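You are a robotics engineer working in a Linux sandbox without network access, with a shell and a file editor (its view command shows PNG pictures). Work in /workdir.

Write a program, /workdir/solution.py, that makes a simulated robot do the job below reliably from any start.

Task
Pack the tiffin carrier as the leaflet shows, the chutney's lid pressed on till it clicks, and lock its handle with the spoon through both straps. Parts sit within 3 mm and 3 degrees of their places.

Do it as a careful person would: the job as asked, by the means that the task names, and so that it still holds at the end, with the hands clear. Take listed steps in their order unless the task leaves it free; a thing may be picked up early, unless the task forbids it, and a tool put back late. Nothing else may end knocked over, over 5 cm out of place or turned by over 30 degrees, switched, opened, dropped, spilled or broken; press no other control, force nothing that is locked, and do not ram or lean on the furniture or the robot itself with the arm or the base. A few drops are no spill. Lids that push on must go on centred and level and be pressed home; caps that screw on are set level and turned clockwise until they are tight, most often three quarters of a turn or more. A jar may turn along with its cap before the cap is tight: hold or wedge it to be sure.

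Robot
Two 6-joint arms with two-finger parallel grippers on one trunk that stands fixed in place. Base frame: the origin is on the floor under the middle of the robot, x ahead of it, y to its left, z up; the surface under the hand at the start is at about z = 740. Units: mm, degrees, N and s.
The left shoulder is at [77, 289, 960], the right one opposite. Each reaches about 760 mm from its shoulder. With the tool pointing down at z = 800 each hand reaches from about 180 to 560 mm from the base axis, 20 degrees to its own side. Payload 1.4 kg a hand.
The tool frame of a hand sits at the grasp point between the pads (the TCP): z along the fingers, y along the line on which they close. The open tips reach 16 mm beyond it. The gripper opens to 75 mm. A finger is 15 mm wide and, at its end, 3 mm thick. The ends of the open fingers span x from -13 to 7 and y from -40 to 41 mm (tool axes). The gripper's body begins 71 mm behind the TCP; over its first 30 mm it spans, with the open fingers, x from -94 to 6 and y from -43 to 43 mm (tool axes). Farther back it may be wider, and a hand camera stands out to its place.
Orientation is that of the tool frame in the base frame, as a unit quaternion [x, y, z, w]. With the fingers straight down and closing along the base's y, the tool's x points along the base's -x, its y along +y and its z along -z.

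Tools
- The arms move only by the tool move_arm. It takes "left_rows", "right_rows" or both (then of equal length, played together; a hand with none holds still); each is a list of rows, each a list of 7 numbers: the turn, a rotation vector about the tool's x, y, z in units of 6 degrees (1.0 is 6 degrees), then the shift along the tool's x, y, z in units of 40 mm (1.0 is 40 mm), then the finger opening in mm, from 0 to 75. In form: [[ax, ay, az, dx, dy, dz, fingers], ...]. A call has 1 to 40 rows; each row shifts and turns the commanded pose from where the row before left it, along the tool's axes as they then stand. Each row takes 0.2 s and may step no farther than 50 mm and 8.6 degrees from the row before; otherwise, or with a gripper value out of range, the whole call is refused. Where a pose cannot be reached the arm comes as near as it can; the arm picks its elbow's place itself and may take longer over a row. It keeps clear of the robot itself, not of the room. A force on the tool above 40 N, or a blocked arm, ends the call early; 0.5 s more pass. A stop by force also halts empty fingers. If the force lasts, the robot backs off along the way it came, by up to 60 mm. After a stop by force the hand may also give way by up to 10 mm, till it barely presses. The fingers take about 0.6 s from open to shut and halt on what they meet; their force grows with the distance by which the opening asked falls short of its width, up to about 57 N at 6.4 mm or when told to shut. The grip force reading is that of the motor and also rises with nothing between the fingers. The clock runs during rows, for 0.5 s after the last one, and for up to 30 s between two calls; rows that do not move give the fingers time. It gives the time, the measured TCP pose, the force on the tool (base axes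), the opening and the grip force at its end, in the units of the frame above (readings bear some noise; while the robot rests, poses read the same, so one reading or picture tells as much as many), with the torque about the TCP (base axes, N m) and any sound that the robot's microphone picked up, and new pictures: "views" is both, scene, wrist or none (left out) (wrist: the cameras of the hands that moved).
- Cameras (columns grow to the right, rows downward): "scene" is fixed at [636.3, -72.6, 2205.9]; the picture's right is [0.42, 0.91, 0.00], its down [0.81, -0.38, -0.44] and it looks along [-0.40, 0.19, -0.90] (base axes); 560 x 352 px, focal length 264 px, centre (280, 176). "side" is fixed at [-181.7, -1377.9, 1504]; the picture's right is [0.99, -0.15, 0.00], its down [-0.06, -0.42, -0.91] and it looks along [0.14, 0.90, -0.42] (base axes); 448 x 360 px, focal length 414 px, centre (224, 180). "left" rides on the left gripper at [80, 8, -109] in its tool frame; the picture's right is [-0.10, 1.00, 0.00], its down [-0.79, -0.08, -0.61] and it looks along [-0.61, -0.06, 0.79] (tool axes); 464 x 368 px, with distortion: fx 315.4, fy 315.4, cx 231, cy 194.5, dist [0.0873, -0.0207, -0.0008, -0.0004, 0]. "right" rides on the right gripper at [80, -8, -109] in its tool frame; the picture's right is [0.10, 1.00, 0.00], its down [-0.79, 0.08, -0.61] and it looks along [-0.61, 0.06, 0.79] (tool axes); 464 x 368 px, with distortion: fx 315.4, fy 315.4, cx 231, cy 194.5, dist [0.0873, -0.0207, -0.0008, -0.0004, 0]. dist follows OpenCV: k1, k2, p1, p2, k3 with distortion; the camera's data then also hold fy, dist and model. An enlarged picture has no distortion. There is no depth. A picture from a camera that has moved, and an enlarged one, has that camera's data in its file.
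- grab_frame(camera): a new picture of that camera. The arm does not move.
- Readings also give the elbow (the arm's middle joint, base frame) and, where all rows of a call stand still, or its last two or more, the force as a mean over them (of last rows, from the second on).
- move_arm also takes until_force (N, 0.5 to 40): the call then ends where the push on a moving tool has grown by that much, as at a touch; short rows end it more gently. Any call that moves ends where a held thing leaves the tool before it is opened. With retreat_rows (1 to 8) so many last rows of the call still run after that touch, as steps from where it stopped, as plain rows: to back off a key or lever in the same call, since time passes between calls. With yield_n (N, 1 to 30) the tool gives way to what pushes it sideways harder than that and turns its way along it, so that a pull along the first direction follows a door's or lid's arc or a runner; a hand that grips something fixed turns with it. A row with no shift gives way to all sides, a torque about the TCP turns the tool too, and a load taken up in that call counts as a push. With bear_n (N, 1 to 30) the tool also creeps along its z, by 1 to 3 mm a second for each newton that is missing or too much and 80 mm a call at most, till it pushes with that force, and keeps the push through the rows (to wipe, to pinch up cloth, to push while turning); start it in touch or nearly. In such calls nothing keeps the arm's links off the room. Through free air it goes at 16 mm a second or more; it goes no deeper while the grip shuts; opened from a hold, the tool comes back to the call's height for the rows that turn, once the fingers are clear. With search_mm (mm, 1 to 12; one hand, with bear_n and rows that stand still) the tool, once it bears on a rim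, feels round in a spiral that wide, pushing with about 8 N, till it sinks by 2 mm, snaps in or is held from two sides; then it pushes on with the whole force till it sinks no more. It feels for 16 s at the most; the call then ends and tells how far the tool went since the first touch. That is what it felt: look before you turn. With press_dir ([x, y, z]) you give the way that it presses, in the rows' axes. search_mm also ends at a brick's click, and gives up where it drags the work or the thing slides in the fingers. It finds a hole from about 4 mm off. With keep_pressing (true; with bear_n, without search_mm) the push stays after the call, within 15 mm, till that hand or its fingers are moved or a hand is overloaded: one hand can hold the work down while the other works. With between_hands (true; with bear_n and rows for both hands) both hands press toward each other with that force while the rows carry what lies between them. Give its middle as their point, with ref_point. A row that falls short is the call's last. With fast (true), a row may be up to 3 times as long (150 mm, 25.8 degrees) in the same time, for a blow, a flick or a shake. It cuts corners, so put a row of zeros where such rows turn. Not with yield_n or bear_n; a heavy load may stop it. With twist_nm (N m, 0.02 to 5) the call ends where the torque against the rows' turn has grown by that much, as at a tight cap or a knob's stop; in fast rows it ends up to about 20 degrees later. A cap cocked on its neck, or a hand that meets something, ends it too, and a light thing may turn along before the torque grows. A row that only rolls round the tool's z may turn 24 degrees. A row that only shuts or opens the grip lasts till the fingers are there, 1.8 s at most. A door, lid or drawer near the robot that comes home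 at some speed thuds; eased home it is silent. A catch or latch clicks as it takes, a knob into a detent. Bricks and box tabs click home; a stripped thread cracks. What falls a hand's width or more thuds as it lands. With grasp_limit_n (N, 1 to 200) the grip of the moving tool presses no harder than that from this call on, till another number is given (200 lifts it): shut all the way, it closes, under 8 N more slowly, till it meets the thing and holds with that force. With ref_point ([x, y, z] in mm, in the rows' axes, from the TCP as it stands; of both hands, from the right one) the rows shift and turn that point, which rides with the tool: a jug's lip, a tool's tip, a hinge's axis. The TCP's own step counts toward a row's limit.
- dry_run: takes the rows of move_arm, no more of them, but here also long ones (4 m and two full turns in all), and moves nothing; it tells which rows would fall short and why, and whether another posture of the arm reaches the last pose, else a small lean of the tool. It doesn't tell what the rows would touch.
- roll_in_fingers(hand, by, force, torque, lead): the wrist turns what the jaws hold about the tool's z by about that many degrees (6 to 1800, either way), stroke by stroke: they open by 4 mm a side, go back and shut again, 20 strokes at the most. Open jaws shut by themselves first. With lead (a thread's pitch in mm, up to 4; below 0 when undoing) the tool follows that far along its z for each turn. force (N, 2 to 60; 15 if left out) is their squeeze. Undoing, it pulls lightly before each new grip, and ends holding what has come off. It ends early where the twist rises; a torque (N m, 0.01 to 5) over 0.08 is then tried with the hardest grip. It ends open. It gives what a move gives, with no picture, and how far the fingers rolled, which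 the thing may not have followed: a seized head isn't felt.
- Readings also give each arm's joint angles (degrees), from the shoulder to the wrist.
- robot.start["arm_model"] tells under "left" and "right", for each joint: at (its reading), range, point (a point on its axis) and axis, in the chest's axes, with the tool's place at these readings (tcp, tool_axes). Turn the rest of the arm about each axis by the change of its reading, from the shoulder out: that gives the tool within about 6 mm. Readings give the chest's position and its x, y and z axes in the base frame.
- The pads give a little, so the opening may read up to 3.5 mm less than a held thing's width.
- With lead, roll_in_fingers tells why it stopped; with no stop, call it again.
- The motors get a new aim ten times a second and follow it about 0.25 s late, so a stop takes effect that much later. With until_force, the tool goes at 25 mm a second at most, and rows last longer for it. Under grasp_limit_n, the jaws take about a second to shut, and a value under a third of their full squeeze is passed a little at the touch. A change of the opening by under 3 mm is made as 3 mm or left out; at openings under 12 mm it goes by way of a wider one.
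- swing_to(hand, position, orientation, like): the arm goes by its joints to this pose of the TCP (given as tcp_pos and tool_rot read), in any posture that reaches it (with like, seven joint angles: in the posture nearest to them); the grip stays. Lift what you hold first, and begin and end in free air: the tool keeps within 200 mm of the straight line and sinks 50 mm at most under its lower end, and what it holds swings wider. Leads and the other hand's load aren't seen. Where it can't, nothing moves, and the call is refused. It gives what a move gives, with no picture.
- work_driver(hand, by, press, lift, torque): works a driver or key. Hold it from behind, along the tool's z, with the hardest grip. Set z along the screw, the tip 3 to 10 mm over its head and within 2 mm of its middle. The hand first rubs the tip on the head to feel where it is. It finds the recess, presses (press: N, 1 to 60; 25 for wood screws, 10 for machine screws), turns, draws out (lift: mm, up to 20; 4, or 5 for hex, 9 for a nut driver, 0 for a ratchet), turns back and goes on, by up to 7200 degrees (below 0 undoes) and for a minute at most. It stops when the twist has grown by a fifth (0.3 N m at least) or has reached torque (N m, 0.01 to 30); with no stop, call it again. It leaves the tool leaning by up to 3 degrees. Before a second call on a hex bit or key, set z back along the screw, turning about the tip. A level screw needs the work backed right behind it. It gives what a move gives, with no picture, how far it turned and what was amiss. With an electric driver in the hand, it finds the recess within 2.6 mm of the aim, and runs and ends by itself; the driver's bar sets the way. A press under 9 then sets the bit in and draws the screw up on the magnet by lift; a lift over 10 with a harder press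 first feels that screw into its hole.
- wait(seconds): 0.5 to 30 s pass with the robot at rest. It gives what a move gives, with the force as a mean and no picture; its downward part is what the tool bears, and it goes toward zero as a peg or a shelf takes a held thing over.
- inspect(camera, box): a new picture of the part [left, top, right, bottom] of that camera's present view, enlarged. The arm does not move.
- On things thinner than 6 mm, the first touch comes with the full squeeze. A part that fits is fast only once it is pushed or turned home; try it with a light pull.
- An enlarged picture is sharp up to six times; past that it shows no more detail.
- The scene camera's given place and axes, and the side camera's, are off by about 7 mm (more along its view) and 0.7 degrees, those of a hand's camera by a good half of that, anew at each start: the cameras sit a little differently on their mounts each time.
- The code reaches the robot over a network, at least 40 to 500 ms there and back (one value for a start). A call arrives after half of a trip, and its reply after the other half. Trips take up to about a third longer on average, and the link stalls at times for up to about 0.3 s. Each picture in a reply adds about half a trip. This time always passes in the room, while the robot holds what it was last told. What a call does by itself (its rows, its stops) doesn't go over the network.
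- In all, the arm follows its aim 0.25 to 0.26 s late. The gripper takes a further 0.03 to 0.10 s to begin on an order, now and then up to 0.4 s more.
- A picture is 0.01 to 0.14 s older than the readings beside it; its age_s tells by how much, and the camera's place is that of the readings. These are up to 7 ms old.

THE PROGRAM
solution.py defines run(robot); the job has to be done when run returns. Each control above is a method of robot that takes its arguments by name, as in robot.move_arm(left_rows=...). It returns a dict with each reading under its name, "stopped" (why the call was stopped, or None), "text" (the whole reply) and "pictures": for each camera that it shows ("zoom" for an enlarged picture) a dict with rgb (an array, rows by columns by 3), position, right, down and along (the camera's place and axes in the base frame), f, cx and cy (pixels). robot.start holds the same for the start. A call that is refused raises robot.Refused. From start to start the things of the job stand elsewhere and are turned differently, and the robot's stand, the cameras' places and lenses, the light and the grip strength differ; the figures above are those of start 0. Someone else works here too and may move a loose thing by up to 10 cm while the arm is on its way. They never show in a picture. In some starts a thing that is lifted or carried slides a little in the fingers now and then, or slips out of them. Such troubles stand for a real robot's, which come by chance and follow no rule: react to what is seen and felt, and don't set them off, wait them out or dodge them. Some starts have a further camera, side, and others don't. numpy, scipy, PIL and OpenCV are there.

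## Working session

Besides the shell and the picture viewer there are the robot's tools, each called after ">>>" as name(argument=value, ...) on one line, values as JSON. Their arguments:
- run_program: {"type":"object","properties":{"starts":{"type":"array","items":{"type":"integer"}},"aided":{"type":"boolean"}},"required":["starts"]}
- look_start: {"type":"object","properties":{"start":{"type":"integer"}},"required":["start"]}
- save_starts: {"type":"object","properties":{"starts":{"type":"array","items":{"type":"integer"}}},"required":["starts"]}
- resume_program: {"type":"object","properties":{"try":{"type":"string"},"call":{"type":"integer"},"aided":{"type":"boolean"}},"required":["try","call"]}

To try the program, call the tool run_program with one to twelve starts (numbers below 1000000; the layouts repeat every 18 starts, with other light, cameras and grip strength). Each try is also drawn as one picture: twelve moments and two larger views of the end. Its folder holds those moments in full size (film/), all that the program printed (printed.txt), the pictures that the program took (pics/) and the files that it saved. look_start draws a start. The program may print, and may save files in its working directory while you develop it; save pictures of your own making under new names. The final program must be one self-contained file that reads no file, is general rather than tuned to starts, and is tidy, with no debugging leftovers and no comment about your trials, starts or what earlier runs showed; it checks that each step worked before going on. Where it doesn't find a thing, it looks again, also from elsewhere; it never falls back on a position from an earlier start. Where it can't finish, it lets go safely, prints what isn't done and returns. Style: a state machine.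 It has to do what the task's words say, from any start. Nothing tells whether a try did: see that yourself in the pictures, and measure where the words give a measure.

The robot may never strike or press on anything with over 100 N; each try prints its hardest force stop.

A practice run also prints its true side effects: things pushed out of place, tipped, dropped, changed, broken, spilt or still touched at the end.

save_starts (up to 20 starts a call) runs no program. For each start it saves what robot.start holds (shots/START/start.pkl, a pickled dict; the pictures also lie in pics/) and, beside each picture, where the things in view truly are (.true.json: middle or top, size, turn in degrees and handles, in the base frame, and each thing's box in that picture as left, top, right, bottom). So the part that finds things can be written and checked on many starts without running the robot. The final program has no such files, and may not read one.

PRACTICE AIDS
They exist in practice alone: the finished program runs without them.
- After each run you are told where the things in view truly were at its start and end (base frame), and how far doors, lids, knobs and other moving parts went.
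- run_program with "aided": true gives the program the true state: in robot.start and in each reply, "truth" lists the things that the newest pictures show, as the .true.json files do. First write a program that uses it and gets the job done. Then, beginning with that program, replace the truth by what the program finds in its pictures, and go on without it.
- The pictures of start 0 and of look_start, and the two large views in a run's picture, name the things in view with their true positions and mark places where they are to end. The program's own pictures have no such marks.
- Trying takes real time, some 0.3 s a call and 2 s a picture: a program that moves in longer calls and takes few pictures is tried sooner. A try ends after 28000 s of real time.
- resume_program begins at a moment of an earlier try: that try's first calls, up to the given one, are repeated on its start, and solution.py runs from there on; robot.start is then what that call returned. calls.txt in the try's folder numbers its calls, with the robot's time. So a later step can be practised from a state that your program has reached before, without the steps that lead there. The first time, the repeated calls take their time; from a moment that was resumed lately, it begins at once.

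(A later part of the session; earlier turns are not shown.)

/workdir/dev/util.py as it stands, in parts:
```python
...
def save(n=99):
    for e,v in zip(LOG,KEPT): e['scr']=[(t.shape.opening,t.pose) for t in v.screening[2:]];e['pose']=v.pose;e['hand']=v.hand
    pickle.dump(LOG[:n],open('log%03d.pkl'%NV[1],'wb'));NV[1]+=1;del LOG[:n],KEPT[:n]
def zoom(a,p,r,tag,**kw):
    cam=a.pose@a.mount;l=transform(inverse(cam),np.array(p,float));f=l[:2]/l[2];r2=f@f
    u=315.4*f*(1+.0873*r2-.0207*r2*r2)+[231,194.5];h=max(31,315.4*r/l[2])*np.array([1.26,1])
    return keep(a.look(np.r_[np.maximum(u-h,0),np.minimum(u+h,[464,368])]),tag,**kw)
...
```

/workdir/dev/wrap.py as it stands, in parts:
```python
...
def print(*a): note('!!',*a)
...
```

>>> run_program(starts=[113,114,115,116,117,118,119,120,121,122,123,124])

```text
start 113: the program ran to its end; ended at 2784 s after 1316 calls; force stops 0; side effects: none; picture: runs/059_start113/film.png
truly, at the start (base frame, mm): carrier frame middle [441.0, -73.0, 824.0], turned -77.0 degrees; tiffin tin middle [278.0, 93.0, 763.0], turned 92.0 degrees; tiffin tin middle [300.0, 290.0, 763.0], turned 92.0 degrees; tiffin tin middle [633.0, 309.0, 763.0], turned -92.0 degrees; shallow tiffin lid middle [454.0, 159.0, 748.0], turned 82.0 degrees; fried paddu dumpling middle [305.0, -185.0, 757.0], turned 57.0 degrees; fried paddu dumpling middle [303.0, -422.0, 757.0], turned 45.0 degrees; fried paddu dumpling middle [373.0, -446.0, 753.0], turned 80.0 degrees; fried paddu dumpling middle [579.0, -5.0, 753.0], turned 32.0 degrees; small idli middle [373.0, -300.0, 754.0], turned 63.0 degrees; small idli middle [508.0, -357.0, 753.0], turned -83.0 degrees; small idli middle [374.0, -224.0, 754.0], turned 160.0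 degrees; boondi laddu middle [668.0, -337.0, 755.0], turned -45.0 degrees; boondi laddu middle [569.0, -402.0, 755.0], turned 21.0 degrees; chutney cup middle [293.0, -17.0, 754.0], turned 103.0 degrees; carrier handle middle [577.0, 136.0, 763.0], turned -107.0 degrees
truly, at the end (base frame, mm): carrier frame middle [493.0, -38.0, 824.0], turned -80.0 degrees; tiffin tin middle [493.0, -38.0, 767.0], turned 33.0 degrees; tiffin tin middle [494.0, -39.0, 809.0], turned -40.0 degrees; tiffin tin middle [494.0, -38.0, 851.0], turned -137.0 degrees; shallow tiffin lid middle [494.0, -39.0, 878.0], turned 45.0 degrees; fried paddu dumpling middle [468.0, -20.0, 761.0], turned 46.0 degrees; fried paddu dumpling middle [512.0, -12.0, 761.0], turned -146.0 degrees; fried paddu dumpling middle [476.0, -65.0, 761.0], turned 56.0 degrees; fried paddu dumpling middle [520.0, -57.0, 761.0], turned 95.0 degrees; small idli middle [473.0, -14.0, 800.0], turned 74.0 degrees; small idli middle [522.0, -33.0, 800.0], turned -61.0 degrees; small idli middle [484.0, -66.0, 800.0], turned 154.0 degrees; boondi laddu middle [475.0, -65.0, 847.0], turned -176.0 degrees; boondi laddu middle [466.0, -19.0, 847.0], turned 92.0 degrees; chutney cup middle [512.0, -36.0, 846.0], turned 55.0 degrees; carrier handle middle [494.0, -38.0, 910.0], turned -80.0 degrees
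Setback: the frame is not where it was
Setback: the right arm was stopped: stopped in row 8 (right hand): the held thing left the tool; the commanded pose is now the measured one
Setback: the paddu has slipped out of the fingers
The carrier is packed and locked.

start 114: the program ran to its end; ended at 1817 s after 779 calls; force stops 0; side effects: none; picture: runs/059_start114/film.png
truly, at the start (base frame, mm): carrier frame middle [457.0, 52.0, 824.0], turned 109.0 degrees; tiffin tin middle [252.0, 209.0, 763.0], turned 102.0 degrees; tiffin tin middle [303.0, 388.0, 763.0], turned 78.0 degrees; tiffin tin middle [466.0, 432.0, 763.0], turned 100.0 degrees; shallow tiffin lid middle [406.0, 214.0, 748.0], turned 89.0 degrees; fried paddu dumpling middle [221.0, -131.0, 757.0], turned -81.0 degrees; fried paddu dumpling middle [252.0, -347.0, 755.0], turned 117.0 degrees; fried paddu dumpling middle [372.0, -116.0, 757.0], turned 73.0 degrees; fried paddu dumpling middle [289.0, -93.0, 757.0], turned -44.0 degrees; small idli middle [307.0, -204.0, 754.0], turned 67.0 degrees; small idli middle [314.0, -284.0, 754.0], turned 104.0 degrees; small idli middle [557.0, -281.0, 750.0], turned 3.0 degrees; boondi laddu middle [387.0, -198.0, 759.0], turned 178.0 degrees; boondi laddu middle [232.0, -265.0, 759.0], turned 147.0 degrees; chutney cup middle [217.0, 88.0, 754.0], turned 63.0 degrees; carrier handle middle [521.0, 232.0, 763.0], turned -79.0 degrees
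truly, at the end (base frame, mm): carrier frame middle [457.0, 52.0, 824.0], turned 109.0 degrees; tiffin tin middle [252.0, 209.0, 763.0], turned 102.0 degrees; tiffin tin middle [458.0, 51.0, 767.0], turned -88.0 degrees; tiffin tin middle [466.0, 432.0, 763.0], turned 100.0 degrees; shallow tiffin lid middle [406.0, 214.0, 748.0], turned 89.0 degrees; fried paddu dumpling middle [221.0, -131.0, 757.0], turned -81.0 degrees; fried paddu dumpling middle [252.0, -347.0, 755.0], turned 117.0 degrees; fried paddu dumpling middle [452.0, 14.0, 767.0], turned 55.0 degrees; fried paddu dumpling middle [430.0, 66.0, 761.0], turned -76.0 degrees; small idli middle [307.0, -204.0, 754.0], turned 67.0 degrees; small idli middle [314.0, -284.0, 754.0], turned 104.0 degrees; small idli middle [557.0, -281.0, 750.0], turned 3.0 degrees; boondi laddu middle [387.0, -198.0, 759.0], turned 178.0 degrees; boondi laddu middle [232.0, -265.0, 759.0], turned 147.0 degrees; chutney cup middle [217.0, 88.0, 754.0], turned 63.0 degrees; carrier handle middle [521.0, 232.0, 763.0], turned -79.0 degrees
Setback: the left arm was stopped: stopped in row 14 (left hand): the held thing left the tool; the commanded pose is now the measured one
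Setback: the paddu is not where it was
Setback: the paddu is not where it was
Setback: the paddu is not where it was
Setback: the paddu is not where it was
Setback: the paddu is not to be seen
Setback: the paddu is not to be seen
Setback: the paddu is not to be seen
Not done: paddu not packed, paddu not packed, paddu not packed, tin not packed, idli not packed, idli not packed, idli not packed, tin not packed, chutney cup not packed, laddu not packed, laddu not packed, chutney lid not packed, lid not packed, handle not packed, spoon not packed, chutney lid not pressed on

start 115: the program ran to its end; ended at 2409 s after 1117 calls; force stops 0; side effects: none; picture: runs/059_start115/film.png
truly, at the start (base frame, mm): carrier frame middle [485.0, 157.0, 824.0], turned -169.0 degrees; tiffin tin middle [235.0, 307.0, 763.0], turned 105.0 degrees; tiffin tin middle [262.0, 477.0, 763.0], turned -1.0 degrees; tiffin tin middle [436.0, 560.0, 763.0], turned 2.0 degrees; shallow tiffin lid middle [401.0, 345.0, 748.0], turned 89.0 degrees; fried paddu dumpling middle [230.0, 0.0, 757.0], turned -88.0 degrees; fried paddu dumpling middle [313.0, 43.0, 757.0], turned -19.0 degrees; fried paddu dumpling middle [235.0, -97.0, 757.0], turned 109.0 degrees; fried paddu dumpling middle [329.0, -88.0, 757.0], turned -63.0 degrees; small idli middle [405.0, -163.0, 754.0], turned 141.0 degrees; small idli middle [493.0, -205.0, 750.0], turned 167.0 degrees; small idli middle [411.0, 10.0, 754.0], turned 172.0 degrees; boondi laddu middle [386.0, -87.0, 759.0], turned 171.0 degrees; boondi laddu middle [594.0, -182.0, 755.0], turned -121.0 degrees; chutney cup middle [238.0, 192.0, 754.0], turned 90.0 degrees; carrier handle middle [562.0, 389.0, 763.0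], turned 96.0 degrees
truly, at the end (base frame, mm): carrier frame middle [485.0, 157.0, 824.0], turned -168.0 degrees; tiffin tin middle [486.0, 156.0, 809.0], turned -168.0 degrees; tiffin tin middle [485.0, 156.0, 767.0], turned 21.0 degrees; tiffin tin middle [486.0, 157.0, 851.0], turned -101.0 degrees; shallow tiffin lid middle [486.0, 157.0, 879.0], turned 34.0 degrees; fried paddu dumpling middle [458.0, 172.0, 761.0], turned -134.0 degrees; fried paddu dumpling middle [504.0, 182.0, 761.0], turned -22.0 degrees; small idli middle [492.0, 128.0, 800.0], turned 113.0 degrees; small idli middle [508.0, 177.0, 800.0], turned -126.0 degrees; small idli middle [458.0, 166.0, 800.0], turned -56.0 degrees; boondi laddu middle [458.0, 175.0, 847.0], turned -57.0 degrees; boondi laddu middle [504.0, 186.0, 847.0], turned 87.0 degrees; chutney cup middle [490.0, 140.0, 846.0], turned 102.0 degrees; carrier handle middle [485.0, 155.0, 911.0], turned 12.0 degrees; long locking spoon middle [470.0, 154.0, 890.0], turned -168.0 degrees; green chutney lid middle [490.0, 140.0, 857.0], turned -92.0 degrees
Setback: the paddu is not where it was
The carrier is packed and locked.

start 116: the program ran to its end; ended at 2988 s after 1203 calls; force stops 0; side effects: none; picture: runs/059_start116/film.png
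truly, at the start (base frame, mm): carrier frame middle [452.0, 81.0, 824.0], turned -93.0 degrees; tiffin tin middle [279.0, 251.0, 763.0], turned 104.0 degrees; tiffin tin middle [299.0, 444.0, 763.0], turned 68.0 degrees; tiffin tin middle [515.0, 525.0, 763.0], turned -7.0 degrees; shallow tiffin lid middle [484.0, 283.0, 748.0], turned 101.0 degrees; fried paddu dumpling middle [314.0, -15.0, 757.0], turned 147.0 degrees; fried paddu dumpling middle [305.0, -156.0, 757.0], turned 91.0 degrees; fried paddu dumpling middle [548.0, -241.0, 753.0], turned 8.0 degrees; fried paddu dumpling middle [614.0, 140.0, 753.0], turned 90.0 degrees; small idli middle [380.0, -143.0, 754.0], turned 63.0 degrees; small idli middle [465.0, -213.0, 754.0], turned -2.0 degrees; small idli middle [460.0, -32.0, 754.0], turned 109.0 degrees; boondi laddu middle [460.0, -143.0, 759.0], turned 174.0 degrees; boondi laddu middle [642.0, -224.0, 755.0], turned 76.0 degrees; chutney cup middle [305.0, 135.0, 754.0], turned -178.0 degrees; carrier handle middle [688.0, 378.0, 763.0], turned 0.0 degrees
truly, at the end (base frame, mm): carrier frame middle [452.0, 80.0, 824.0], turned -93.0 degrees; tiffin tin middle [453.0, 80.0, 809.0], turned 92.0 degrees; tiffin tin middle [453.0, 80.0, 767.0], turned -94.0 degrees; tiffin tin middle [453.0, 80.0, 851.0], turned -21.0 degrees; shallow tiffin lid middle [452.0, 79.0, 878.0], turned 52.0 degrees; fried paddu dumpling middle [430.0, 58.0, 761.0], turned -45.0 degrees; fried paddu dumpling middle [432.0, 104.0, 761.0], turned -131.0 degrees; fried paddu dumpling middle [476.0, 102.0, 761.0], turned 74.0 degrees; fried paddu dumpling middle [475.0, 57.0, 761.0], turned 29.0 degrees; small idli middle [438.0, 56.0, 800.0], turned 35.0 degrees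; small idli middle [439.0, 105.0, 800.0], turned 0.0 degrees; small idli middle [482.0, 79.0, 800.0], turned 37.0 degrees; boondi laddu middle [427.0, 57.0, 847.0], turned 106.0 degrees; boondi laddu middle [429.0, 105.0, 847.0], turned -156.0 degrees; chutney cup middle [470.0, 79.0, 846.0], turned -81.0 degrees; carrier handle middle [452.0, 79.0, 910.0], turned -93.0 degrees
Setback: the tin is not where it was
Setback: the tin has slid in the fingers
The carrier is packed and locked.

start 117: the program ran to its end; ended at 2700 s after 1115 calls; force stops 0; side effects: none; picture: runs/059_start117/film.png
truly, at the start (base frame, mm): carrier frame middle [498.0, -6.0, 824.0], turned 88.0 degrees; tiffin tin middle [286.0, 159.0, 763.0], turned 90.0 degrees; tiffin tin middle [271.0, 311.0, 763.0], turned 88.0 degrees; tiffin tin middle [443.0, 345.0, 763.0], turned 65.0 degrees; shallow tiffin lid middle [454.0, 155.0, 748.0], turned 83.0 degrees; fried paddu dumpling middle [475.0, -271.0, 757.0], turned 145.0 degrees; fried paddu dumpling middle [360.0, -336.0, 757.0], turned -145.0 degrees; fried paddu dumpling middle [282.0, -378.0, 755.0], turned 160.0 degrees; fried paddu dumpling middle [337.0, -115.0, 757.0], turned -172.0 degrees; small idli middle [351.0, -239.0, 754.0], turned 60.0 degrees; small idli middle [653.0, -350.0, 750.0], turned 77.0 degrees; small idli middle [365.0, -24.0, 750.0], turned 62.0 degrees; boondi laddu middle [632.0, -282.0, 755.0], turned 87.0 degrees; boondi laddu middle [427.0, -366.0, 759.0], turned 78.0 degrees; chutney cup middle [274.0, 55.0, 754.0], turned -175.0 degrees; carrier handle middle [563.0, 220.0, 763.0], turned -90.0 degrees
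truly, at the end (base frame, mm): carrier frame middle [498.0, -6.0, 824.0], turned 88.0 degrees; tiffin tin middle [497.0, -6.0, 767.0], turned 38.0 degrees; tiffin tin middle [497.0, -6.0, 851.0], turned -58.0 degrees; tiffin tin middle [496.0, -6.0, 809.0], turned 27.0 degrees; shallow tiffin lid middle [497.0, -7.0, 879.0], turned 92.0 degrees; fried paddu dumpling middle [522.0, 15.0, 761.0], turned -142.0 degrees; fried paddu dumpling middle [475.0, 18.0, 761.0], turned -106.0 degrees; fried paddu dumpling middle [520.0, -30.0, 761.0], turned 117.0 degrees; fried paddu dumpling middle [475.0, -28.0, 761.0], turned 166.0 degrees; small idli middle [482.0, -32.0, 800.0], turned -166.0 degrees; small idli middle [525.0, -6.0, 800.0], turned 75.0 degrees; small idli middle [481.0, 21.0, 800.0], turned -145.0 degrees; boondi laddu middle [473.0, 19.0, 847.0], turned 136.0 degrees; boondi laddu middle [475.0, -29.0, 847.0], turned 86.0 degrees; chutney cup middle [516.0, -6.0, 846.0], turned 119.0 degrees; carrier handle middle [499.0, -6.0, 911.0], turned -92.0 degrees
Setback: the right arm was stopped: stopped in row 3 (right hand): the held thing left the tool; the commanded pose is now the measured one
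The carrier is packed and locked.

start 118: the program ran to its end; ended at 2269 s after 1034 calls; force stops 0; side effects: none; picture: runs/059_start118/film.png
truly, at the start (base frame, mm): carrier frame middle [432.0, 100.0, 824.0], turned -87.0 degrees; tiffin tin middle [270.0, 282.0, 763.0], turned 92.0 degrees; tiffin tin middle [287.0, 429.0, 763.0], turned 89.0 degrees; tiffin tin middle [494.0, 515.0, 763.0], turned 99.0 degrees; shallow tiffin lid middle [452.0, 290.0, 748.0], turned 103.0 degrees; fried paddu dumpling middle [292.0, -62.0, 757.0], turned -86.0 degrees; fried paddu dumpling middle [365.0, -18.0, 757.0], turned 37.0 degrees; fried paddu dumpling middle [565.0, -267.0, 753.0], turned -147.0 degrees; fried paddu dumpling middle [544.0, 57.0, 753.0], turned 11.0 degrees; small idli middle [546.0, 150.0, 750.0], turned -103.0 degrees; small idli middle [373.0, -110.0, 754.0], turned -28.0 degrees; small idli middle [294.0, -222.0, 754.0], turned 28.0 degrees; boondi laddu middle [451.0, -144.0, 759.0], turned 173.0 degrees; boondi laddu middle [687.0, -188.0, 755.0], turned -174.0 degrees; chutney cup middle [254.0, 136.0, 754.0], turned 90.0 degrees; carrier handle middle [580.0, 343.0, 763.0], turned -72.0 degrees
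truly, at the end (base frame, mm): carrier frame middle [432.0, 100.0, 824.0], turned -87.0 degrees; tiffin tin middle [432.0, 100.0, 809.0], turned -74.0 degrees; tiffin tin middle [431.0, 100.0, 767.0], turned -86.0 degrees; tiffin tin middle [433.0, 100.0, 851.0], turned 94.0 degrees; shallow tiffin lid middle [432.0, 99.0, 879.0], turned 104.0 degrees; fried paddu dumpling middle [408.0, 121.0, 761.0], turned 39.0 degrees; fried paddu dumpling middle [411.0, 76.0, 761.0], turned -128.0 degrees; fried paddu dumpling middle [453.0, 124.0, 761.0], turned -83.0 degrees; fried paddu dumpling middle [456.0, 77.0, 761.0], turned -10.0 degrees; small idli middle [419.0, 74.0, 800.0], turned -154.0 degrees; small idli middle [417.0, 126.0, 800.0], turned -154.0 degrees; small idli middle [462.0, 102.0, 800.0], turned 102.0 degrees; boondi laddu middle [407.0, 124.0, 847.0], turned -52.0 degrees; boondi laddu middle [410.0, 75.0, 847.0], turned 50.0 degrees; chutney cup middle [451.0, 101.0, 846.0], turned -167.0 degrees; carrier handle middle [432.0, 99.0, 911.0], turned -87.0 degrees
The carrier is packed and locked.

start 119: the program ran to its end; ended at 3105 s after 1412 calls; force stops 0; side effects: none; picture: runs/059_start119/film.png
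truly, at the start (base frame, mm): carrier frame middle [500.0, 10.0, 824.0], turned -108.0 degrees; tiffin tin middle [339.0, 142.0, 763.0], turned 89.0 degrees; tiffin tin middle [355.0, 292.0, 763.0], turned 80.0 degrees; tiffin tin middle [512.0, 355.0, 763.0], turned 83.0 degrees; shallow tiffin lid middle [550.0, 193.0, 748.0], turned 108.0 degrees; fried paddu dumpling middle [323.0, -156.0, 757.0], turned -84.0 degrees; fried paddu dumpling middle [323.0, -236.0, 757.0], turned -47.0 degrees; fried paddu dumpling middle [324.0, -316.0, 757.0], turned -10.0 degrees; fried paddu dumpling middle [504.0, -356.0, 757.0], turned -35.0 degrees; small idli middle [472.0, -132.0, 754.0], turned -61.0 degrees; small idli middle [417.0, -336.0, 754.0], turned -125.0 degrees; small idli middle [634.0, -354.0, 750.0], turned 63.0 degrees; boondi laddu middle [483.0, -235.0, 759.0], turned 175.0 degrees; boondi laddu middle [365.0, -67.0, 756.0], turned -62.0 degrees; chutney cup middle [294.0, 25.0, 754.0], turned 84.0 degrees; carrier handle middle [727.0, 256.0, 763.0], turned 6.0 degrees
truly, at the end (base frame, mm): carrier frame middle [500.0, 10.0, 824.0], turned -108.0 degrees; tiffin tin middle [498.0, 9.0, 809.0], turned 2.0 degrees; tiffin tin middle [499.0, 9.0, 767.0], turned -62.0 degrees; tiffin tin middle [499.0, 9.0, 851.0], turned 22.0 degrees; shallow tiffin lid middle [499.0, 9.0, 878.0], turned 70.0 degrees; fried paddu dumpling middle [472.0, -5.0, 761.0], turned -122.0 degrees; fried paddu dumpling middle [484.0, 38.0, 761.0], turned 129.0 degrees; fried paddu dumpling middle [515.0, -20.0, 761.0], turned -178.0 degrees; fried paddu dumpling middle [529.0, 24.0, 761.0], turned 22.0 degrees; small idli middle [478.0, -11.0, 800.0], turned -149.0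 degrees; small idli middle [492.0, 38.0, 800.0], turned 127.0 degrees; small idli middle [527.0, 0.0, 800.0], turned 54.0 degrees; boondi laddu middle [483.0, 40.0, 847.0], turned -63.0 degrees; boondi laddu middle [469.0, -5.0, 848.0], turned 52.0 degrees; chutney cup middle [517.0, 5.0, 846.0], turned 146.0 degrees; carrier handle middle [500.0, 9.0, 910.0], turned 72.0 degrees
Setback: the spoon is not where it was
The carrier is packed and locked.

start 120: the program ran to its end; ended at 3426 s after 1545 calls; force stops 0; side effects: none; picture: runs/059_start120/film.png
truly, at the start (base frame, mm): carrier frame middle [490.0, 10.0, 824.0], turned -77.0 degrees; tiffin tin middle [360.0, 174.0, 763.0], turned 84.0 degrees; tiffin tin middle [340.0, 334.0, 763.0], turned 94.0 degrees; tiffin tin middle [540.0, 418.0, 763.0], turned -31.0 degrees; shallow tiffin lid middle [556.0, 171.0, 748.0], turned -81.0 degrees; fried paddu dumpling middle [352.0, -145.0, 757.0], turned -96.0 degrees; fried paddu dumpling middle [508.0, -128.0, 757.0], turned -81.0 degrees; fried paddu dumpling middle [366.0, -222.0, 757.0], turned -103.0 degrees; fried paddu dumpling middle [430.0, -161.0, 757.0], turned 15.0 degrees; small idli middle [514.0, -396.0, 753.0], turned 135.0 degrees; small idli middle [431.0, -288.0, 754.0], turned -6.0 degrees; small idli middle [501.0, -233.0, 754.0], turned -83.0 degrees; boondi laddu middle [667.0, -255.0, 755.0], turned 119.0 degrees; boondi laddu middle [723.0, -325.0, 755.0], turned 136.0 degrees; chutney cup middle [355.0, 50.0, 754.0], turned 86.0 degrees; carrier handle middle [666.0, 33.0, 763.0], turned 86.0 degrees
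truly, at the end (base frame, mm): carrier frame middle [490.0, 9.0, 824.0], turned -77.0 degrees; tiffin tin middle [490.0, 9.0, 767.0], turned 19.0 degrees; tiffin tin middle [490.0, 8.0, 809.0], turned -37.0 degrees; tiffin tin middle [490.0, 7.0, 851.0], turned -92.0 degrees; shallow tiffin lid middle [489.0, 8.0, 878.0], turned -73.0 degrees; fried paddu dumpling middle [475.0, -17.0, 761.0], turned -113.0 degrees; fried paddu dumpling middle [518.0, -7.0, 761.0], turned 48.0 degrees; fried paddu dumpling middle [464.0, 28.0, 761.0], turned -70.0 degrees; fried paddu dumpling middle [507.0, 36.0, 761.0], turned 53.0 degrees; small idli middle [518.0, 16.0, 800.0], turned 158.0 degrees; small idli middle [469.0, 30.0, 800.0], turned -98.0 degrees; small idli middle [481.0, -20.0, 800.0], turned 32.0 degrees; boondi laddu middle [462.0, 26.0, 847.0], turned -129.0 degrees; boondi laddu middle [472.0, -21.0, 847.0], turned -125.0 degrees; chutney cup middle [508.0, 12.0, 846.0], turned 48.0 degrees; carrier handle middle [491.0, 9.0, 910.0], turned 103.0 degrees
The carrier is packed and locked.

start 121: the program ran to its end; ended at 4099 s after 1649 calls; force stops 0; side effects: none; picture: runs/059_start121/film.png
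truly, at the start (base frame, mm): carrier frame middle [446.0, 111.0, 824.0], turned -111.0 degrees; tiffin tin middle [271.0, 255.0, 763.0], turned 91.0 degrees; tiffin tin middle [276.0, 402.0, 763.0], turned 95.0 degrees; tiffin tin middle [444.0, 423.0, 763.0], turned 97.0 degrees; shallow tiffin lid middle [437.0, 273.0, 748.0], turned 87.0 degrees; fried paddu dumpling middle [296.0, -102.0, 757.0], turned 91.0 degrees; fried paddu dumpling middle [297.0, -179.0, 757.0], turned -119.0 degrees; fried paddu dumpling middle [314.0, -256.0, 757.0], turned -91.0 degrees; fried paddu dumpling middle [380.0, -23.0, 757.0], turned -146.0 degrees; small idli middle [575.0, -272.0, 750.0], turned 57.0 degrees; small idli middle [390.0, -251.0, 754.0], turned 56.0 degrees; small idli middle [584.0, 183.0, 750.0], turned 91.0 degrees; boondi laddu middle [451.0, -149.0, 759.0], turned 174.0 degrees; boondi laddu middle [476.0, -297.0, 755.0], turned -179.0 degrees; chutney cup middle [297.0, 154.0, 754.0], turned 80.0 degrees; carrier handle middle [638.0, 393.0, 763.0], turned 60.0 degrees
truly, at the end (base frame, mm): carrier frame middle [446.0, 111.0, 824.0], turned -111.0 degrees; tiffin tin middle [447.0, 110.0, 851.0], turned -50.0 degrees; tiffin tin middle [446.0, 110.0, 809.0], turned -85.0 degrees; tiffin tin middle [446.0, 110.0, 767.0], turned 15.0 degrees; shallow tiffin lid middle [446.0, 110.0, 878.0], turned 130.0 degrees; fried paddu dumpling middle [418.0, 97.0, 761.0], turned -117.0 degrees; fried paddu dumpling middle [434.0, 141.0, 761.0], turned 145.0 degrees; fried paddu dumpling middle [477.0, 126.0, 761.0], turned -1.0 degrees; fried paddu dumpling middle [460.0, 81.0, 761.0], turned -173.0 degrees; small idli middle [474.0, 101.0, 800.0], turned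 -93.0 degrees; small idli middle [442.0, 139.0, 800.0], turned -19.0 degrees; small idli middle [424.0, 92.0, 800.0], turned 6.0 degrees; boondi laddu middle [432.0, 142.0, 847.0], turned -78.0 degrees; boondi laddu middle [415.0, 96.0, 847.0], turned -36.0 degrees; chutney cup middle [464.0, 103.0, 846.0], turned 170.0 degrees; carrier handle middle [447.0, 110.0, 910.0], turned 69.0 degrees
Setback: the paddu is not where it was
Setback: the left arm was stopped: stopped in row 13 (left hand): the held thing left the tool; the commanded pose is now the measured one
Setback: the right arm was stopped: stopped in row 5 (right hand): the held thing left the tool; the commanded pose is now the measured one
Setback: the spoon is not where it was
Setback: the spoon is not where it was
Setback: the spoon is not where it was
Setback: the spoon is not where it was
Setback: the spoon is not where it was
Setback: the spoon is not where it was
Setback: the spoon is not where it was
Not done: spoon not packed

start 122: the program ran to its end; ended at 2571 s after 1181 calls; force stops 0; side effects: none; picture: runs/059_start122/film.png
truly, at the start (base frame, mm): carrier frame middle [413.0, 13.0, 824.0], turned -29.0 degrees; tiffin tin middle [297.0, 207.0, 763.0], turned 103.0 degrees; tiffin tin middle [352.0, 429.0, 763.0], turned -118.0 degrees; tiffin tin middle [637.0, 370.0, 763.0], turned 122.0 degrees; shallow tiffin lid middle [465.0, 207.0, 748.0], turned -15.0 degrees; fried paddu dumpling middle [296.0, -114.0, 757.0], turned -87.0 degrees; fried paddu dumpling middle [383.0, -311.0, 757.0], turned -175.0 degrees; fried paddu dumpling middle [307.0, -298.0, 757.0], turned -82.0 degrees; fried paddu dumpling middle [376.0, -118.0, 757.0], turned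 24.0 degrees; small idli middle [372.0, -198.0, 754.0], turned 61.0 degrees; small idli middle [566.0, -302.0, 750.0], turned 27.0 degrees; small idli middle [456.0, -121.0, 754.0], turned 135.0 degrees; boondi laddu middle [452.0, -201.0, 759.0], turned 172.0 degrees; boondi laddu middle [442.0, -328.0, 759.0], turned 75.0 degrees; chutney cup middle [261.0, 71.0, 754.0], turned 86.0 degrees; carrier handle middle [607.0, 95.0, 763.0], turned 93.0 degrees
truly, at the end (base frame, mm): carrier frame middle [413.0, 13.0, 824.0], turned -29.0 degrees; tiffin tin middle [414.0, 13.0, 767.0], turned 148.0 degrees; tiffin tin middle [414.0, 12.0, 809.0], turned 139.0 degrees; tiffin tin middle [414.0, 13.0, 851.0], turned 67.0 degrees; shallow tiffin lid middle [413.0, 13.0, 879.0], turned -46.0 degrees; fried paddu dumpling middle [384.0, 5.0, 761.0], turned -46.0 degrees; fried paddu dumpling middle [424.0, -16.0, 761.0], turned -152.0 degrees; fried paddu dumpling middle [445.0, 20.0, 761.0], turned 18.0 degrees; fried paddu dumpling middle [404.0, 44.0, 761.0], turned 80.0 degrees; small idli middle [398.0, 38.0, 800.0], turned 72.0 degrees; small idli middle [443.0, 14.0, 800.0], turned 95.0 degrees; small idli middle [400.0, -13.0, 800.0], turned -104.0 degrees; boondi laddu middle [405.0, 45.0, 847.0], turned -52.0 degrees; boondi laddu middle [446.0, 23.0, 847.0], turned 43.0 degrees; chutney cup middle [405.0, -3.0, 846.0], turned -111.0 degrees; carrier handle middle [414.0, 11.0, 911.0], turned 151.0 degrees
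Setback: the spoon has slid in the fingers
Setback: the spoon has slid in the fingers
The carrier is packed and locked.

start 123: the program ran to its end; ended at 2707 s after 1182 calls; force stops 0; side effects: none; picture: runs/059_start123/film.png
truly, at the start (base frame, mm): carrier frame middle [386.0, 149.0, 824.0], turned -102.0 degrees; tiffin tin middle [255.0, 318.0, 763.0], turned 99.0 degrees; tiffin tin middle [269.0, 484.0, 763.0], turned 93.0 degrees; tiffin tin middle [441.0, 589.0, 763.0], turned -21.0 degrees; shallow tiffin lid middle [424.0, 348.0, 748.0], turned 96.0 degrees; fried paddu dumpling middle [276.0, 35.0, 757.0], turned 2.0 degrees; fried paddu dumpling middle [269.0, -145.0, 757.0], turned 87.0 degrees; fried paddu dumpling middle [292.0, -250.0, 753.0], turned 139.0 degrees; fried paddu dumpling middle [338.0, 25.0, 757.0], turned 116.0 degrees; small idli middle [259.0, -37.0, 754.0], turned 50.0 degrees; small idli middle [402.0, -195.0, 754.0], turned 23.0 degrees; small idli middle [409.0, 22.0, 754.0], turned 165.0 degrees; boondi laddu middle [418.0, -94.0, 759.0], turned 173.0 degrees; boondi laddu middle [532.0, -214.0, 755.0], turned -155.0 degrees; chutney cup middle [251.0, 195.0, 754.0], turned -133.0 degrees; carrier handle middle [531.0, 321.0, 763.0], turned -96.0 degrees
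truly, at the end (base frame, mm): carrier frame middle [386.0, 149.0, 824.0], turned -102.0 degrees; tiffin tin middle [386.0, 149.0, 809.0], turned 107.0 degrees; tiffin tin middle [387.0, 149.0, 767.0], turned -165.0 degrees; tiffin tin middle [385.0, 149.0, 851.0], turned -41.0 degrees; shallow tiffin lid middle [384.0, 149.0, 879.0], turned -30.0 degrees; fried paddu dumpling middle [413.0, 167.0, 761.0], turned 83.0 degrees; small idli middle [415.0, 142.0, 800.0], turned 59.0 degrees; boondi laddu middle [359.0, 131.0, 847.0], turned 129.0 degrees; boondi laddu middle [369.0, 177.0, 847.0], turned -59.0 degrees; carrier handle middle [387.0, 149.0, 911.0], turned 77.0 degrees; long locking spoon middle [382.0, 133.0, 890.0], turned -102.0 degrees; green chutney lid middle [403.0, 145.0, 857.0], turned 142.0 degrees
Setback: the left arm was stopped: stopped in row 6 (left hand): the held thing left the tool; the commanded pose is now the measured one
Setback: the tin has slid in the fingers
Setback: the tin is held up
Setback: the chutney lid has moved
The carrier is packed and locked.

start 124: the program ran to its end; ended at 2822 s after 1240 calls; force stops 0; side effects: none; picture: runs/059_start124/film.png
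truly, at the start (base frame, mm): carrier frame middle [487.0, 13.0, 824.0], turned -85.0 degrees; tiffin tin middle [320.0, 161.0, 763.0], turned 91.0 degrees; tiffin tin middle [373.0, 374.0, 763.0], turned 73.0 degrees; tiffin tin middle [566.0, 330.0, 763.0], turned -5.0 degrees; shallow tiffin lid middle [503.0, 175.0, 748.0], turned 87.0 degrees; fried paddu dumpling middle [458.0, -91.0, 754.0], turned -92.0 degrees; fried paddu dumpling middle [424.0, -237.0, 757.0], turned -115.0 degrees; fried paddu dumpling middle [513.0, -376.0, 755.0], turned 99.0 degrees; fried paddu dumpling middle [319.0, -315.0, 757.0], turned 31.0 degrees; small idli middle [334.0, -154.0, 754.0], turned 67.0 degrees; small idli middle [390.0, -370.0, 753.0], turned 48.0 degrees; small idli middle [528.0, -142.0, 754.0], turned -5.0 degrees; boondi laddu middle [483.0, -235.0, 759.0], turned 173.0 degrees; boondi laddu middle [683.0, -202.0, 755.0], turned -77.0 degrees; chutney cup middle [324.0, 50.0, 754.0], turned 12.0 degrees; carrier handle middle [637.0, 94.0, 763.0], turned -113.0 degrees
truly, at the end (base frame, mm): carrier frame middle [487.0, 13.0, 824.0], turned -85.0 degrees; tiffin tin middle [486.0, 12.0, 809.0], turned -15.0 degrees; tiffin tin middle [486.0, 13.0, 767.0], turned -53.0 degrees; tiffin tin middle [486.0, 11.0, 851.0], turned -51.0 degrees; shallow tiffin lid middle [487.0, 12.0, 878.0], turned 92.0 degrees; fried paddu dumpling middle [511.0, -9.0, 761.0], turned 165.0 degrees; fried paddu dumpling middle [467.0, -13.0, 761.0], turned 39.0 degrees; fried paddu dumpling middle [508.0, 36.0, 761.0], turned 173.0 degrees; fried paddu dumpling middle [462.0, 33.0, 761.0], turned 5.0 degrees; small idli middle [471.0, 37.0, 800.0], turned -25.0 degrees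; small idli middle [517.0, 14.0, 800.0], turned 6.0 degrees; small idli middle [474.0, -15.0, 800.0], turned -61.0 degrees; boondi laddu middle [461.0, 34.0, 847.0], turned -64.0 degrees; boondi laddu middle [465.0, -14.0, 847.0], turned -38.0 degrees; chutney cup middle [505.0, 13.0, 846.0], turned 86.0 degrees; carrier handle middle [488.0, 13.0, 910.0], turned -85.0 degrees
Setback: the right arm cannot reach there
The carrier is packed and locked.
```

```bash
cd /workdir; ls runs/059_start114 runs/059_start114/film | tr '\n' ' '; ls runs/059_start114/pics | wc -l; ls runs/059_start114/pics | tail -4; sed -n 1,3p runs/059_start114/calls.txt | cut -c1-200; grep -n -i "left the" runs/059_start114/calls.txt runs/059_start121/calls.txt | cut -c1-200
```

```text
runs/059_start114: calls.txt film film.png pics printed.txt solution.py  runs/059_start114/film: 00_0s.png 01_40s.png 02_102s.png 03_160s.png 04_289s.png 05_406s.png 06_645s.png 07_893s.png 08_1113s.png 09_1306s.png 10_1614s.png 11_1817s.png 648
838_zoom.json
838_zoom.png
840_zoom.json
840_zoom.png
1 3.3 s move_arm
2 6.7 s move_arm
3 10.0 s move_arm
```

View /workdir/runs/059_start121/film.png

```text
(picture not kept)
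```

```bash
cd /workdir && cat > dev/lastpics.py <<'E'
import sys,glob,json,os,numpy as np
from PIL import Image,ImageDraw
run,a,b=sys.argv[1],int(sys.argv[2]),int(sys.argv[3]);n=int(sys.argv[4])
fs=sorted(glob.glob(f'/workdir/runs/{run}/pics/*zoom.png'),key=lambda f:int(os.path.basename(f).split('_')[0]))
fs=[f for f in fs if a<=int(os.path.basename(f).split('_')[0])<=b];print(len(fs),os.path.basename(fs[-1]))
fs=[fs[i] for i in np.unique(np.linspace(0,len(fs)-1,n).astype(int))]
W,H=232,184;im=Image.new('RGB',(W*5,H*((len(fs)+4)//5)))
for i,f in enumerate(fs):
    p=Image.open(f).convert('RGB').resize((W,H));ImageDraw.Draw(p).text((3,3),os.path.basename(f).split('_')[0],fill='yellow');im.paste(p,(i%5*W,i//5*H))
im.save('/workdir/dev/'+sys.argv[5])
E
ls runs/059_start121/pics | sort -n | tail -1; python3 dev/lastpics.py 059_start121 1330 9999 20 m1.png; python3 dev/lastpics.py 059_start114 240 700 15 m2.png
```

```text
1725_right.png
19 1670_zoom.png
55 689_zoom.png
```

View /workdir/dev/m1.png

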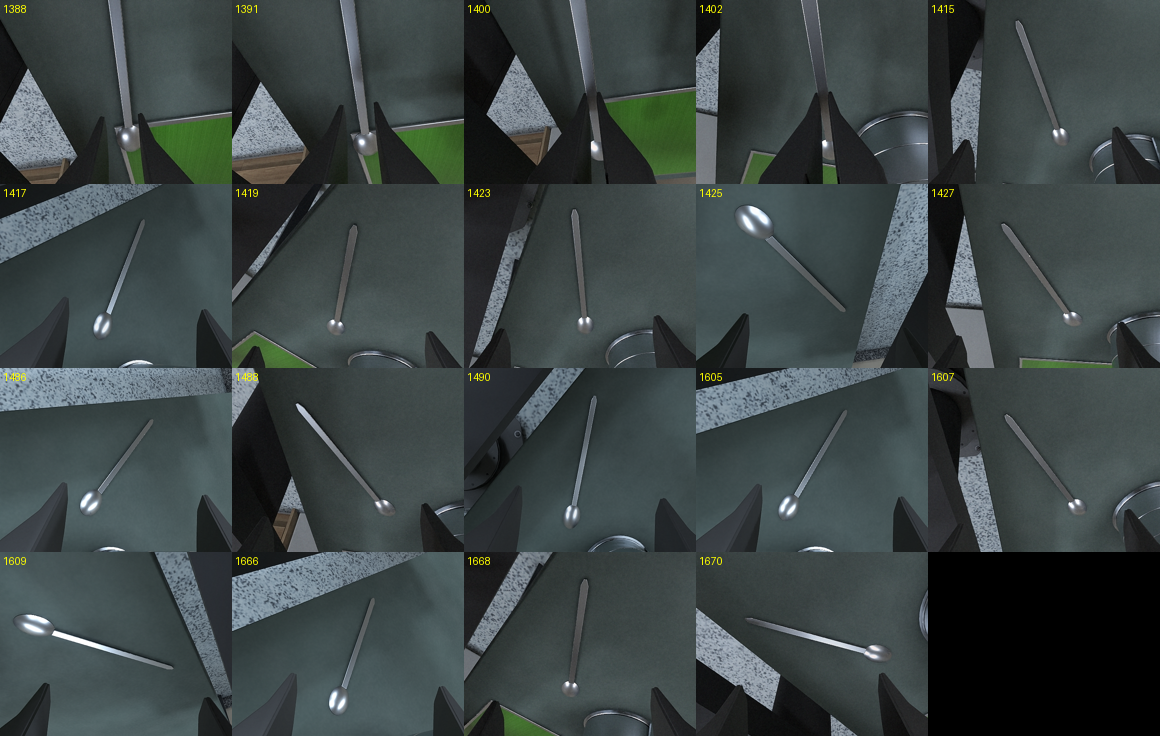

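View /workdir/dev/m2.png

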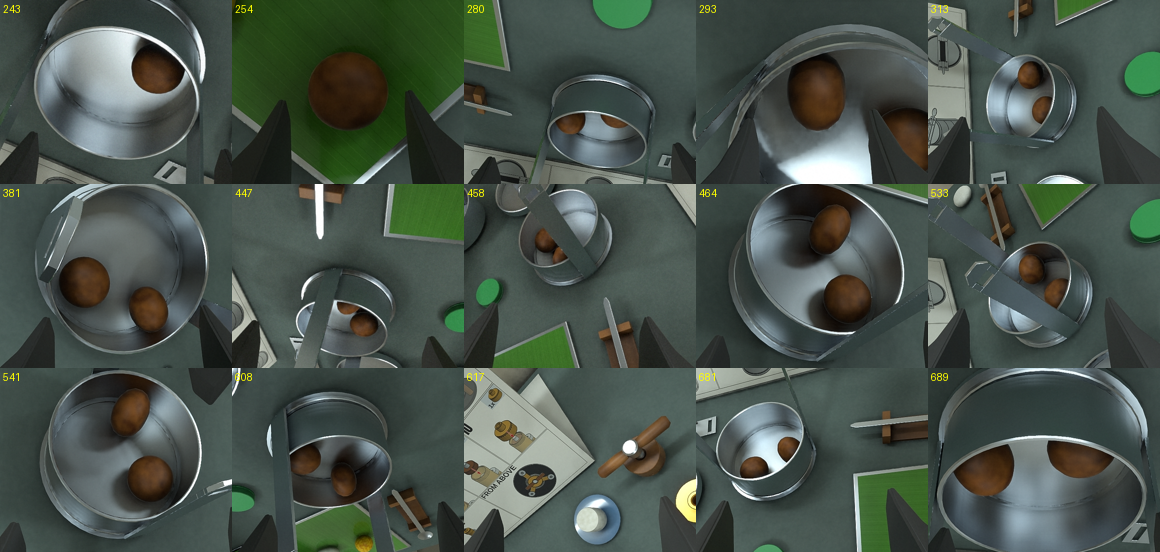

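```bash
cd /workdir; sed -n '/^def turned/,$p' src/i_plan.py
```

```text
def turned(shape, at, step):
    """The poses in which a shape would look the same."""
    yaws = np.arange(0, 360, step if shape in ROUND else 360 if shape is SPOON else 180)
    return at @ upright(np.zeros(3), yaws)


class Planner:
    """Chooses arm, grasp and heading so that the hand is within reach and clear at both ends."""

    def __init__(self, room):
        self.room, self.failed = room, []

    def merits(self, arm, tools, opening, back, without):
        """How good poses of the hand are, from 0 downward: clear, within reach, and not shutting the other arm in."""
        flat, merits = tools.reshape(-1, 4, 4), np.full(tools.shape[:-2], NO_WAY)
        q = arm.joints_for(np.array([flat, shift(*back) @ flat]), rounds=2)
        margins = arm.margin(q).min(0)
        tips = transform(flat, finger_corners(opening)[:, 0].reshape(-1, 3))[..., 2].min(1)
        index = np.flatnonzero((margins > 0.5) & (tips > TABLE_Z - 2.5))
        if len(index):
            bulk = hand_points(opening)
            lowest = transform(flat[index], bulk[bulk[:, 2] < -30])[..., 2].min(1) - TABLE_Z
            gaps = np.min([self.room.clearance(flat[index], opening, without), lowest - 10,
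                           self.room.elbow_room(arm, q[0, index], opening) - 15], axis=0)
            crowding = np.maximum(0, 230 - length((flat[index, :3, 3] + back - arm.twin.chain.points[0])[:, :2]))
            scraping = np.maximum(0, TABLE_Z - tips[index])
            costs = 12 * np.exp(-gaps / 2.5) + 3 * np.exp(-margins[index] / 2) + crowding / 8 + 0.8 * scraping
            possible = (gaps > -MOST_BRUSH) & self.room.off_walls(flat[index], opening, without)
            merits.flat[index] = np.where(possible, -costs, NO_WAY)
        for failed in self.failed:
            merits -= 4 * np.exp(-np.sum(((tools - failed) / [0.7, 0.7, 0.7, 25]) ** 2, (-2, -1)))
        return merits

    def way_out(self, arm, tool, opening, first, without, held=None):
        """Poses that lead from free air to a pose of the hand, ending with a first step backward."""
        raised = shift(*first) @ tool
        needed = min(4.5, self.room.clearance(tool[None], opening, without)[0] - 0.7)
        if self.room.clearance(pose(at=np.outer(np.linspace(0, 1, 13), first)) @ tool, opening, without).min() < needed:
            return None
        homeward = unit((arm.chain.points[0] - tool[:3, 3]) * [1, 1, 0])
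        for way in (EZ, -tool[:3, 2], unit(EZ + 0.5 * homeward), unit(EZ + tool[:3, 0]), unit(EZ + 2 * homeward)):
            tools = pose(at=np.outer(np.arange(0, 180, 6), way)) @ raised
            gaps = self.room.clearance(tools, opening, without, held, 20)
            q = arm.joints_for(tools)
            passable = (gaps > needed) & (arm.margin(q) > 0) & (self.room.elbow_room(arm, q, opening, held) > 12)
            gaps = np.minimum(gaps, self.room.clearance(tools, 75, without, most=20))
            free = np.flatnonzero(np.logical_and.accumulate(passable) & (gaps > 16))
            if len(free):
                return [tools[free[0]]] * bool(free[0]) + [raised, tool]
        return None

    def way_to(self, arm, tools, costs, opening, back, without=None):
        """The merit of the best of some poses of the hand, and the way there, if any."""
        merits = self.merits(arm, tools, opening, back, without) - costs
        held = arm.held and Thing(arm.held.shape, arm.grasp)
        for i in np.argsort(-merits, axis=None)[:30]:
            tool = tools.reshape(-1, 4, 4)[i]
            way = merits.flat[i] > NO_WAY and self.way_out(arm, tool, opening, back, without, held)
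            if way:
                return merits.flat[i], way
        return NO_WAY, None

    def onward(self, arm, place):
        """A way to a place for the thing in a hand, held as it is."""
        shape = arm.held.shape
        tools = self.room.letting_go(shape, place, turned(shape, place, 5) @ inverse(arm.grasp))
        return self.way_to(arm, tools, 0, arm.grip.release, self.room.way_off(shape, place))[1]

    def way_for_either(self, tools, costs, opening, back, thing):
        """The merit and the way of the better arm for one of some poses on a thing, and that arm."""
        options = [(*self.way_to(arm, tools, costs, opening, back, thing), arm) for arm in self.room.arms]
        return max(options, key=lambda option: option[0])

    def pressing(self, thing):
        """A way, if any, and an arm that bring a corner of the shut fingertips onto the middle of a thing's top."""
        angles = grid(np.arange(0, 360, 10), np.arange(-20, 31, 5))
        corners = np.outer(np.sign(angles[:, 1]), 5 * EX) + FINGER[0, 0] * EZ
        tools = pose(hand_rotation(*angles.T), transform(thing.pose, thing.shape.top * EZ)) @ pose(at=-corners)
        return self.way_for_either(tools, (angles[:, 1] / 20) ** 2, 0, 30 * EZ, thing)[1:]

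    def nudging(self, thing):
        """A move, if any, that takes hold of a thing in a tin; with the pads' corners where room is short."""
        grip, spots = GRIPS[thing.shape], grid((-4, 0, 3.5), [0], (12, 14.5))[:, None, None]
        tools = turned(thing.shape, thing.pose, 10) @ pose(grip.grasps[:, None, :3, :3], grip.point) @ pose(at=-spots)
        slant = 1 - unit(transform(tools, self.room.arms[0].mount[:3, 3]) - tools[..., :3, 3])[..., 2]
        costs = grip.costs[:, None] + np.abs(spots - 11 * EZ) @ [0.5, 0, 0.6] + 4 * slant
        merit, way, arm = self.way_for_either(tools, costs, grip.release, LIFT, thing)
        return way and Move(arm, thing, grip, grip.release, inverse(thing.pose) @ way[-1], way, way, merit)

    def placings(self, arm, things, grip, place, back):
        """Merits and poses of the hand with one of the things at a place, by grasp and heading."""
        shape, gone = things[0].shape, things[0] if len(things) == 1 else None
        tools = self.room.letting_go(shape, place, turned(shape, place, 5) @ grip.grasps[:, None])
        return self.merits(arm, tools, grip.release, back, gone) - grip.costs[:, None], tools

    def takings(self, arm, thing, grip, at, wanted, opening):
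        """Merits and poses of the hand on a thing that stands somewhere, for the wanted grasps."""
        tools = turned(thing.shape, at, 10) @ grip.grasps[:, None]
        merits = np.full(tools.shape[:2], NO_WAY)
        merits[wanted] = self.merits(arm, tools[wanted], opening, 60 * EZ, thing)
        return merits, tools

    def move(self, arm, thing, grip, placings, back, snug):
        """The best way for an arm to bring a thing to its place, if any. Snug fingers open no wider than they must."""
        (placing, at_place), opening = placings, grip.release if snug else grip.approach
        taking, at_thing = self.takings(arm, thing, grip, thing.pose, placing.max(1) > NO_WAY, opening + 4 * (not snug))
        for _ in range(40):
            totals = taking.max(1) + placing.max(1)
            i = totals.argmax()
            if totals[i] <= NO_WAY:
                break
            j, k = taking[i].argmax(), placing[i].argmax()
            backward = 65 * unit(EZ - 2 * at_thing[i, j, :3, 2])
            if self.room.on_carrier(thing.pose):
                backward = self.room.way_off(thing.shape, thing.pose)
            held = Thing(thing.shape, inverse(grip.grasps[i]))
            to_thing = self.way_out(arm, at_thing[i, j], opening, backward, thing, held if snug else None)
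            to_place = self.way_out(arm, at_place[i, k], grip.release, back, thing, held)
            if to_thing and to_place:
                return Move(arm, thing, grip, opening, grip.grasps[i], to_thing, to_place, totals[i] - 3 * snug)
            (placing if to_thing else taking)[i, k if to_thing else j] = NO_WAY
        return None

    def best_move(self, things, grip, placings, back):
        moves, roomy = [], max(merits.max() for merits, _ in placings.values()) - 5
        for snug in (True,) if self.room.on_carrier(things[0].pose) else (False, True):
            moves += filter(None, [self.move(arm, thing, grip, placings[arm], back, snug)
                                   for arm in placings for thing in things])
            if any(move.merit > roomy for move in moves):
                break
        return max(moves, key=lambda move: move.merit, default=None)

    def plan(self, things, place, may_relay):
        """A move of one of the things to the place or, where that is much better, to a bare spot
        from which a hand can take it there. Also tells which of the two it is."""
        shape = things[0].shape
        grip, relay_grip, back = GRIPS[shape], RELAY_GRIPS[shape], self.room.way_off(shape, place)
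        placings = {arm: self.placings(arm, things, grip, place, back) for arm in self.room.arms}
        direct = self.best_move(things, grip, placings, back)
        best, to_beat = direct, direct.merit + 2 if direct else NO_WAY
        if not may_relay or max(merits.max() for merits, _ in placings.values()) <= to_beat:
            return direct, True
        second = max(placings, key=lambda arm: placings[arm][0].max())
        onward = placings[second][0].max(1)
        for spot in self.relay_spots(things, second):
            resting = shift(z=-SPOON_FALLS * (shape is SPOON)) @ spot
            taking = self.takings(second, things[0], grip, resting, onward > onward.max() - 2, grip.approach + 4)[0]
            rest = (taking.max(1) + onward).max()
            if rest > to_beat:
                at_spot = {arm: self.placings(arm, things, relay_grip, spot, LIFT) for arm in placings}
                move = self.best_move(things, relay_grip, at_spot, LIFT)
                if move and move.merit + rest > to_beat:
                    best, to_beat = move, move.merit + rest + 1
        return best, best is direct

    def relay_spots(self, things, second):
        """Bare spots that lie well for the arm nearest to the things and for a second arm."""
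        shape, (spots, flat) = things[0].shape, self.room.bare
        first = min(self.room.arms, key=lambda arm: min(length(t.middle - arm.chain.points[0]) for t in things))
        free = np.minimum(flat + 12, gap_to(self.room.things, spots + 8 * EZ, 200))
        room = free - (shape.radius if shape in ROUND else 30)
        reaches = [length((spots - arm.chain.points[0])[:, :2]) for arm in (first, second)]
        costs = np.abs(reaches[0] - 400) ** 2 + 1.5 * np.abs(reaches[1] - 360) ** 2 - 200 * np.minimum(room, 60)
        costs += 0.03 * length(spots - self.room.frame.middle) ** 2
        for failed in self.failed:
            costs += 20000 * (length(spots - failed[:3, 3]) < 70)
        costs[(room < 18) | (edge_risk(spots) > 2) | (spots[:, 1] > self.room.left_edge)] = np.inf
        for _ in range(10):
            if np.isfinite(costs.min()):
                spot = spots[costs.argmin()]
                costs[length(spots - spot) < 55] = np.inf
                for yaw in [0] if shape in ROUND else range(0, 360 if shape is SPOON else 180, 30):
                    at = upright(spot + (SPOON_RESTS + SPOON_FALLS) * (shape is SPOON) * EZ, yaw)
                    footprint = transform(at, thinned(shape.skin, 60))[:, None, :2]
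                    if (free - length(footprint - spots[:, :2])).max(1).min() > 16:
                        yield at
```

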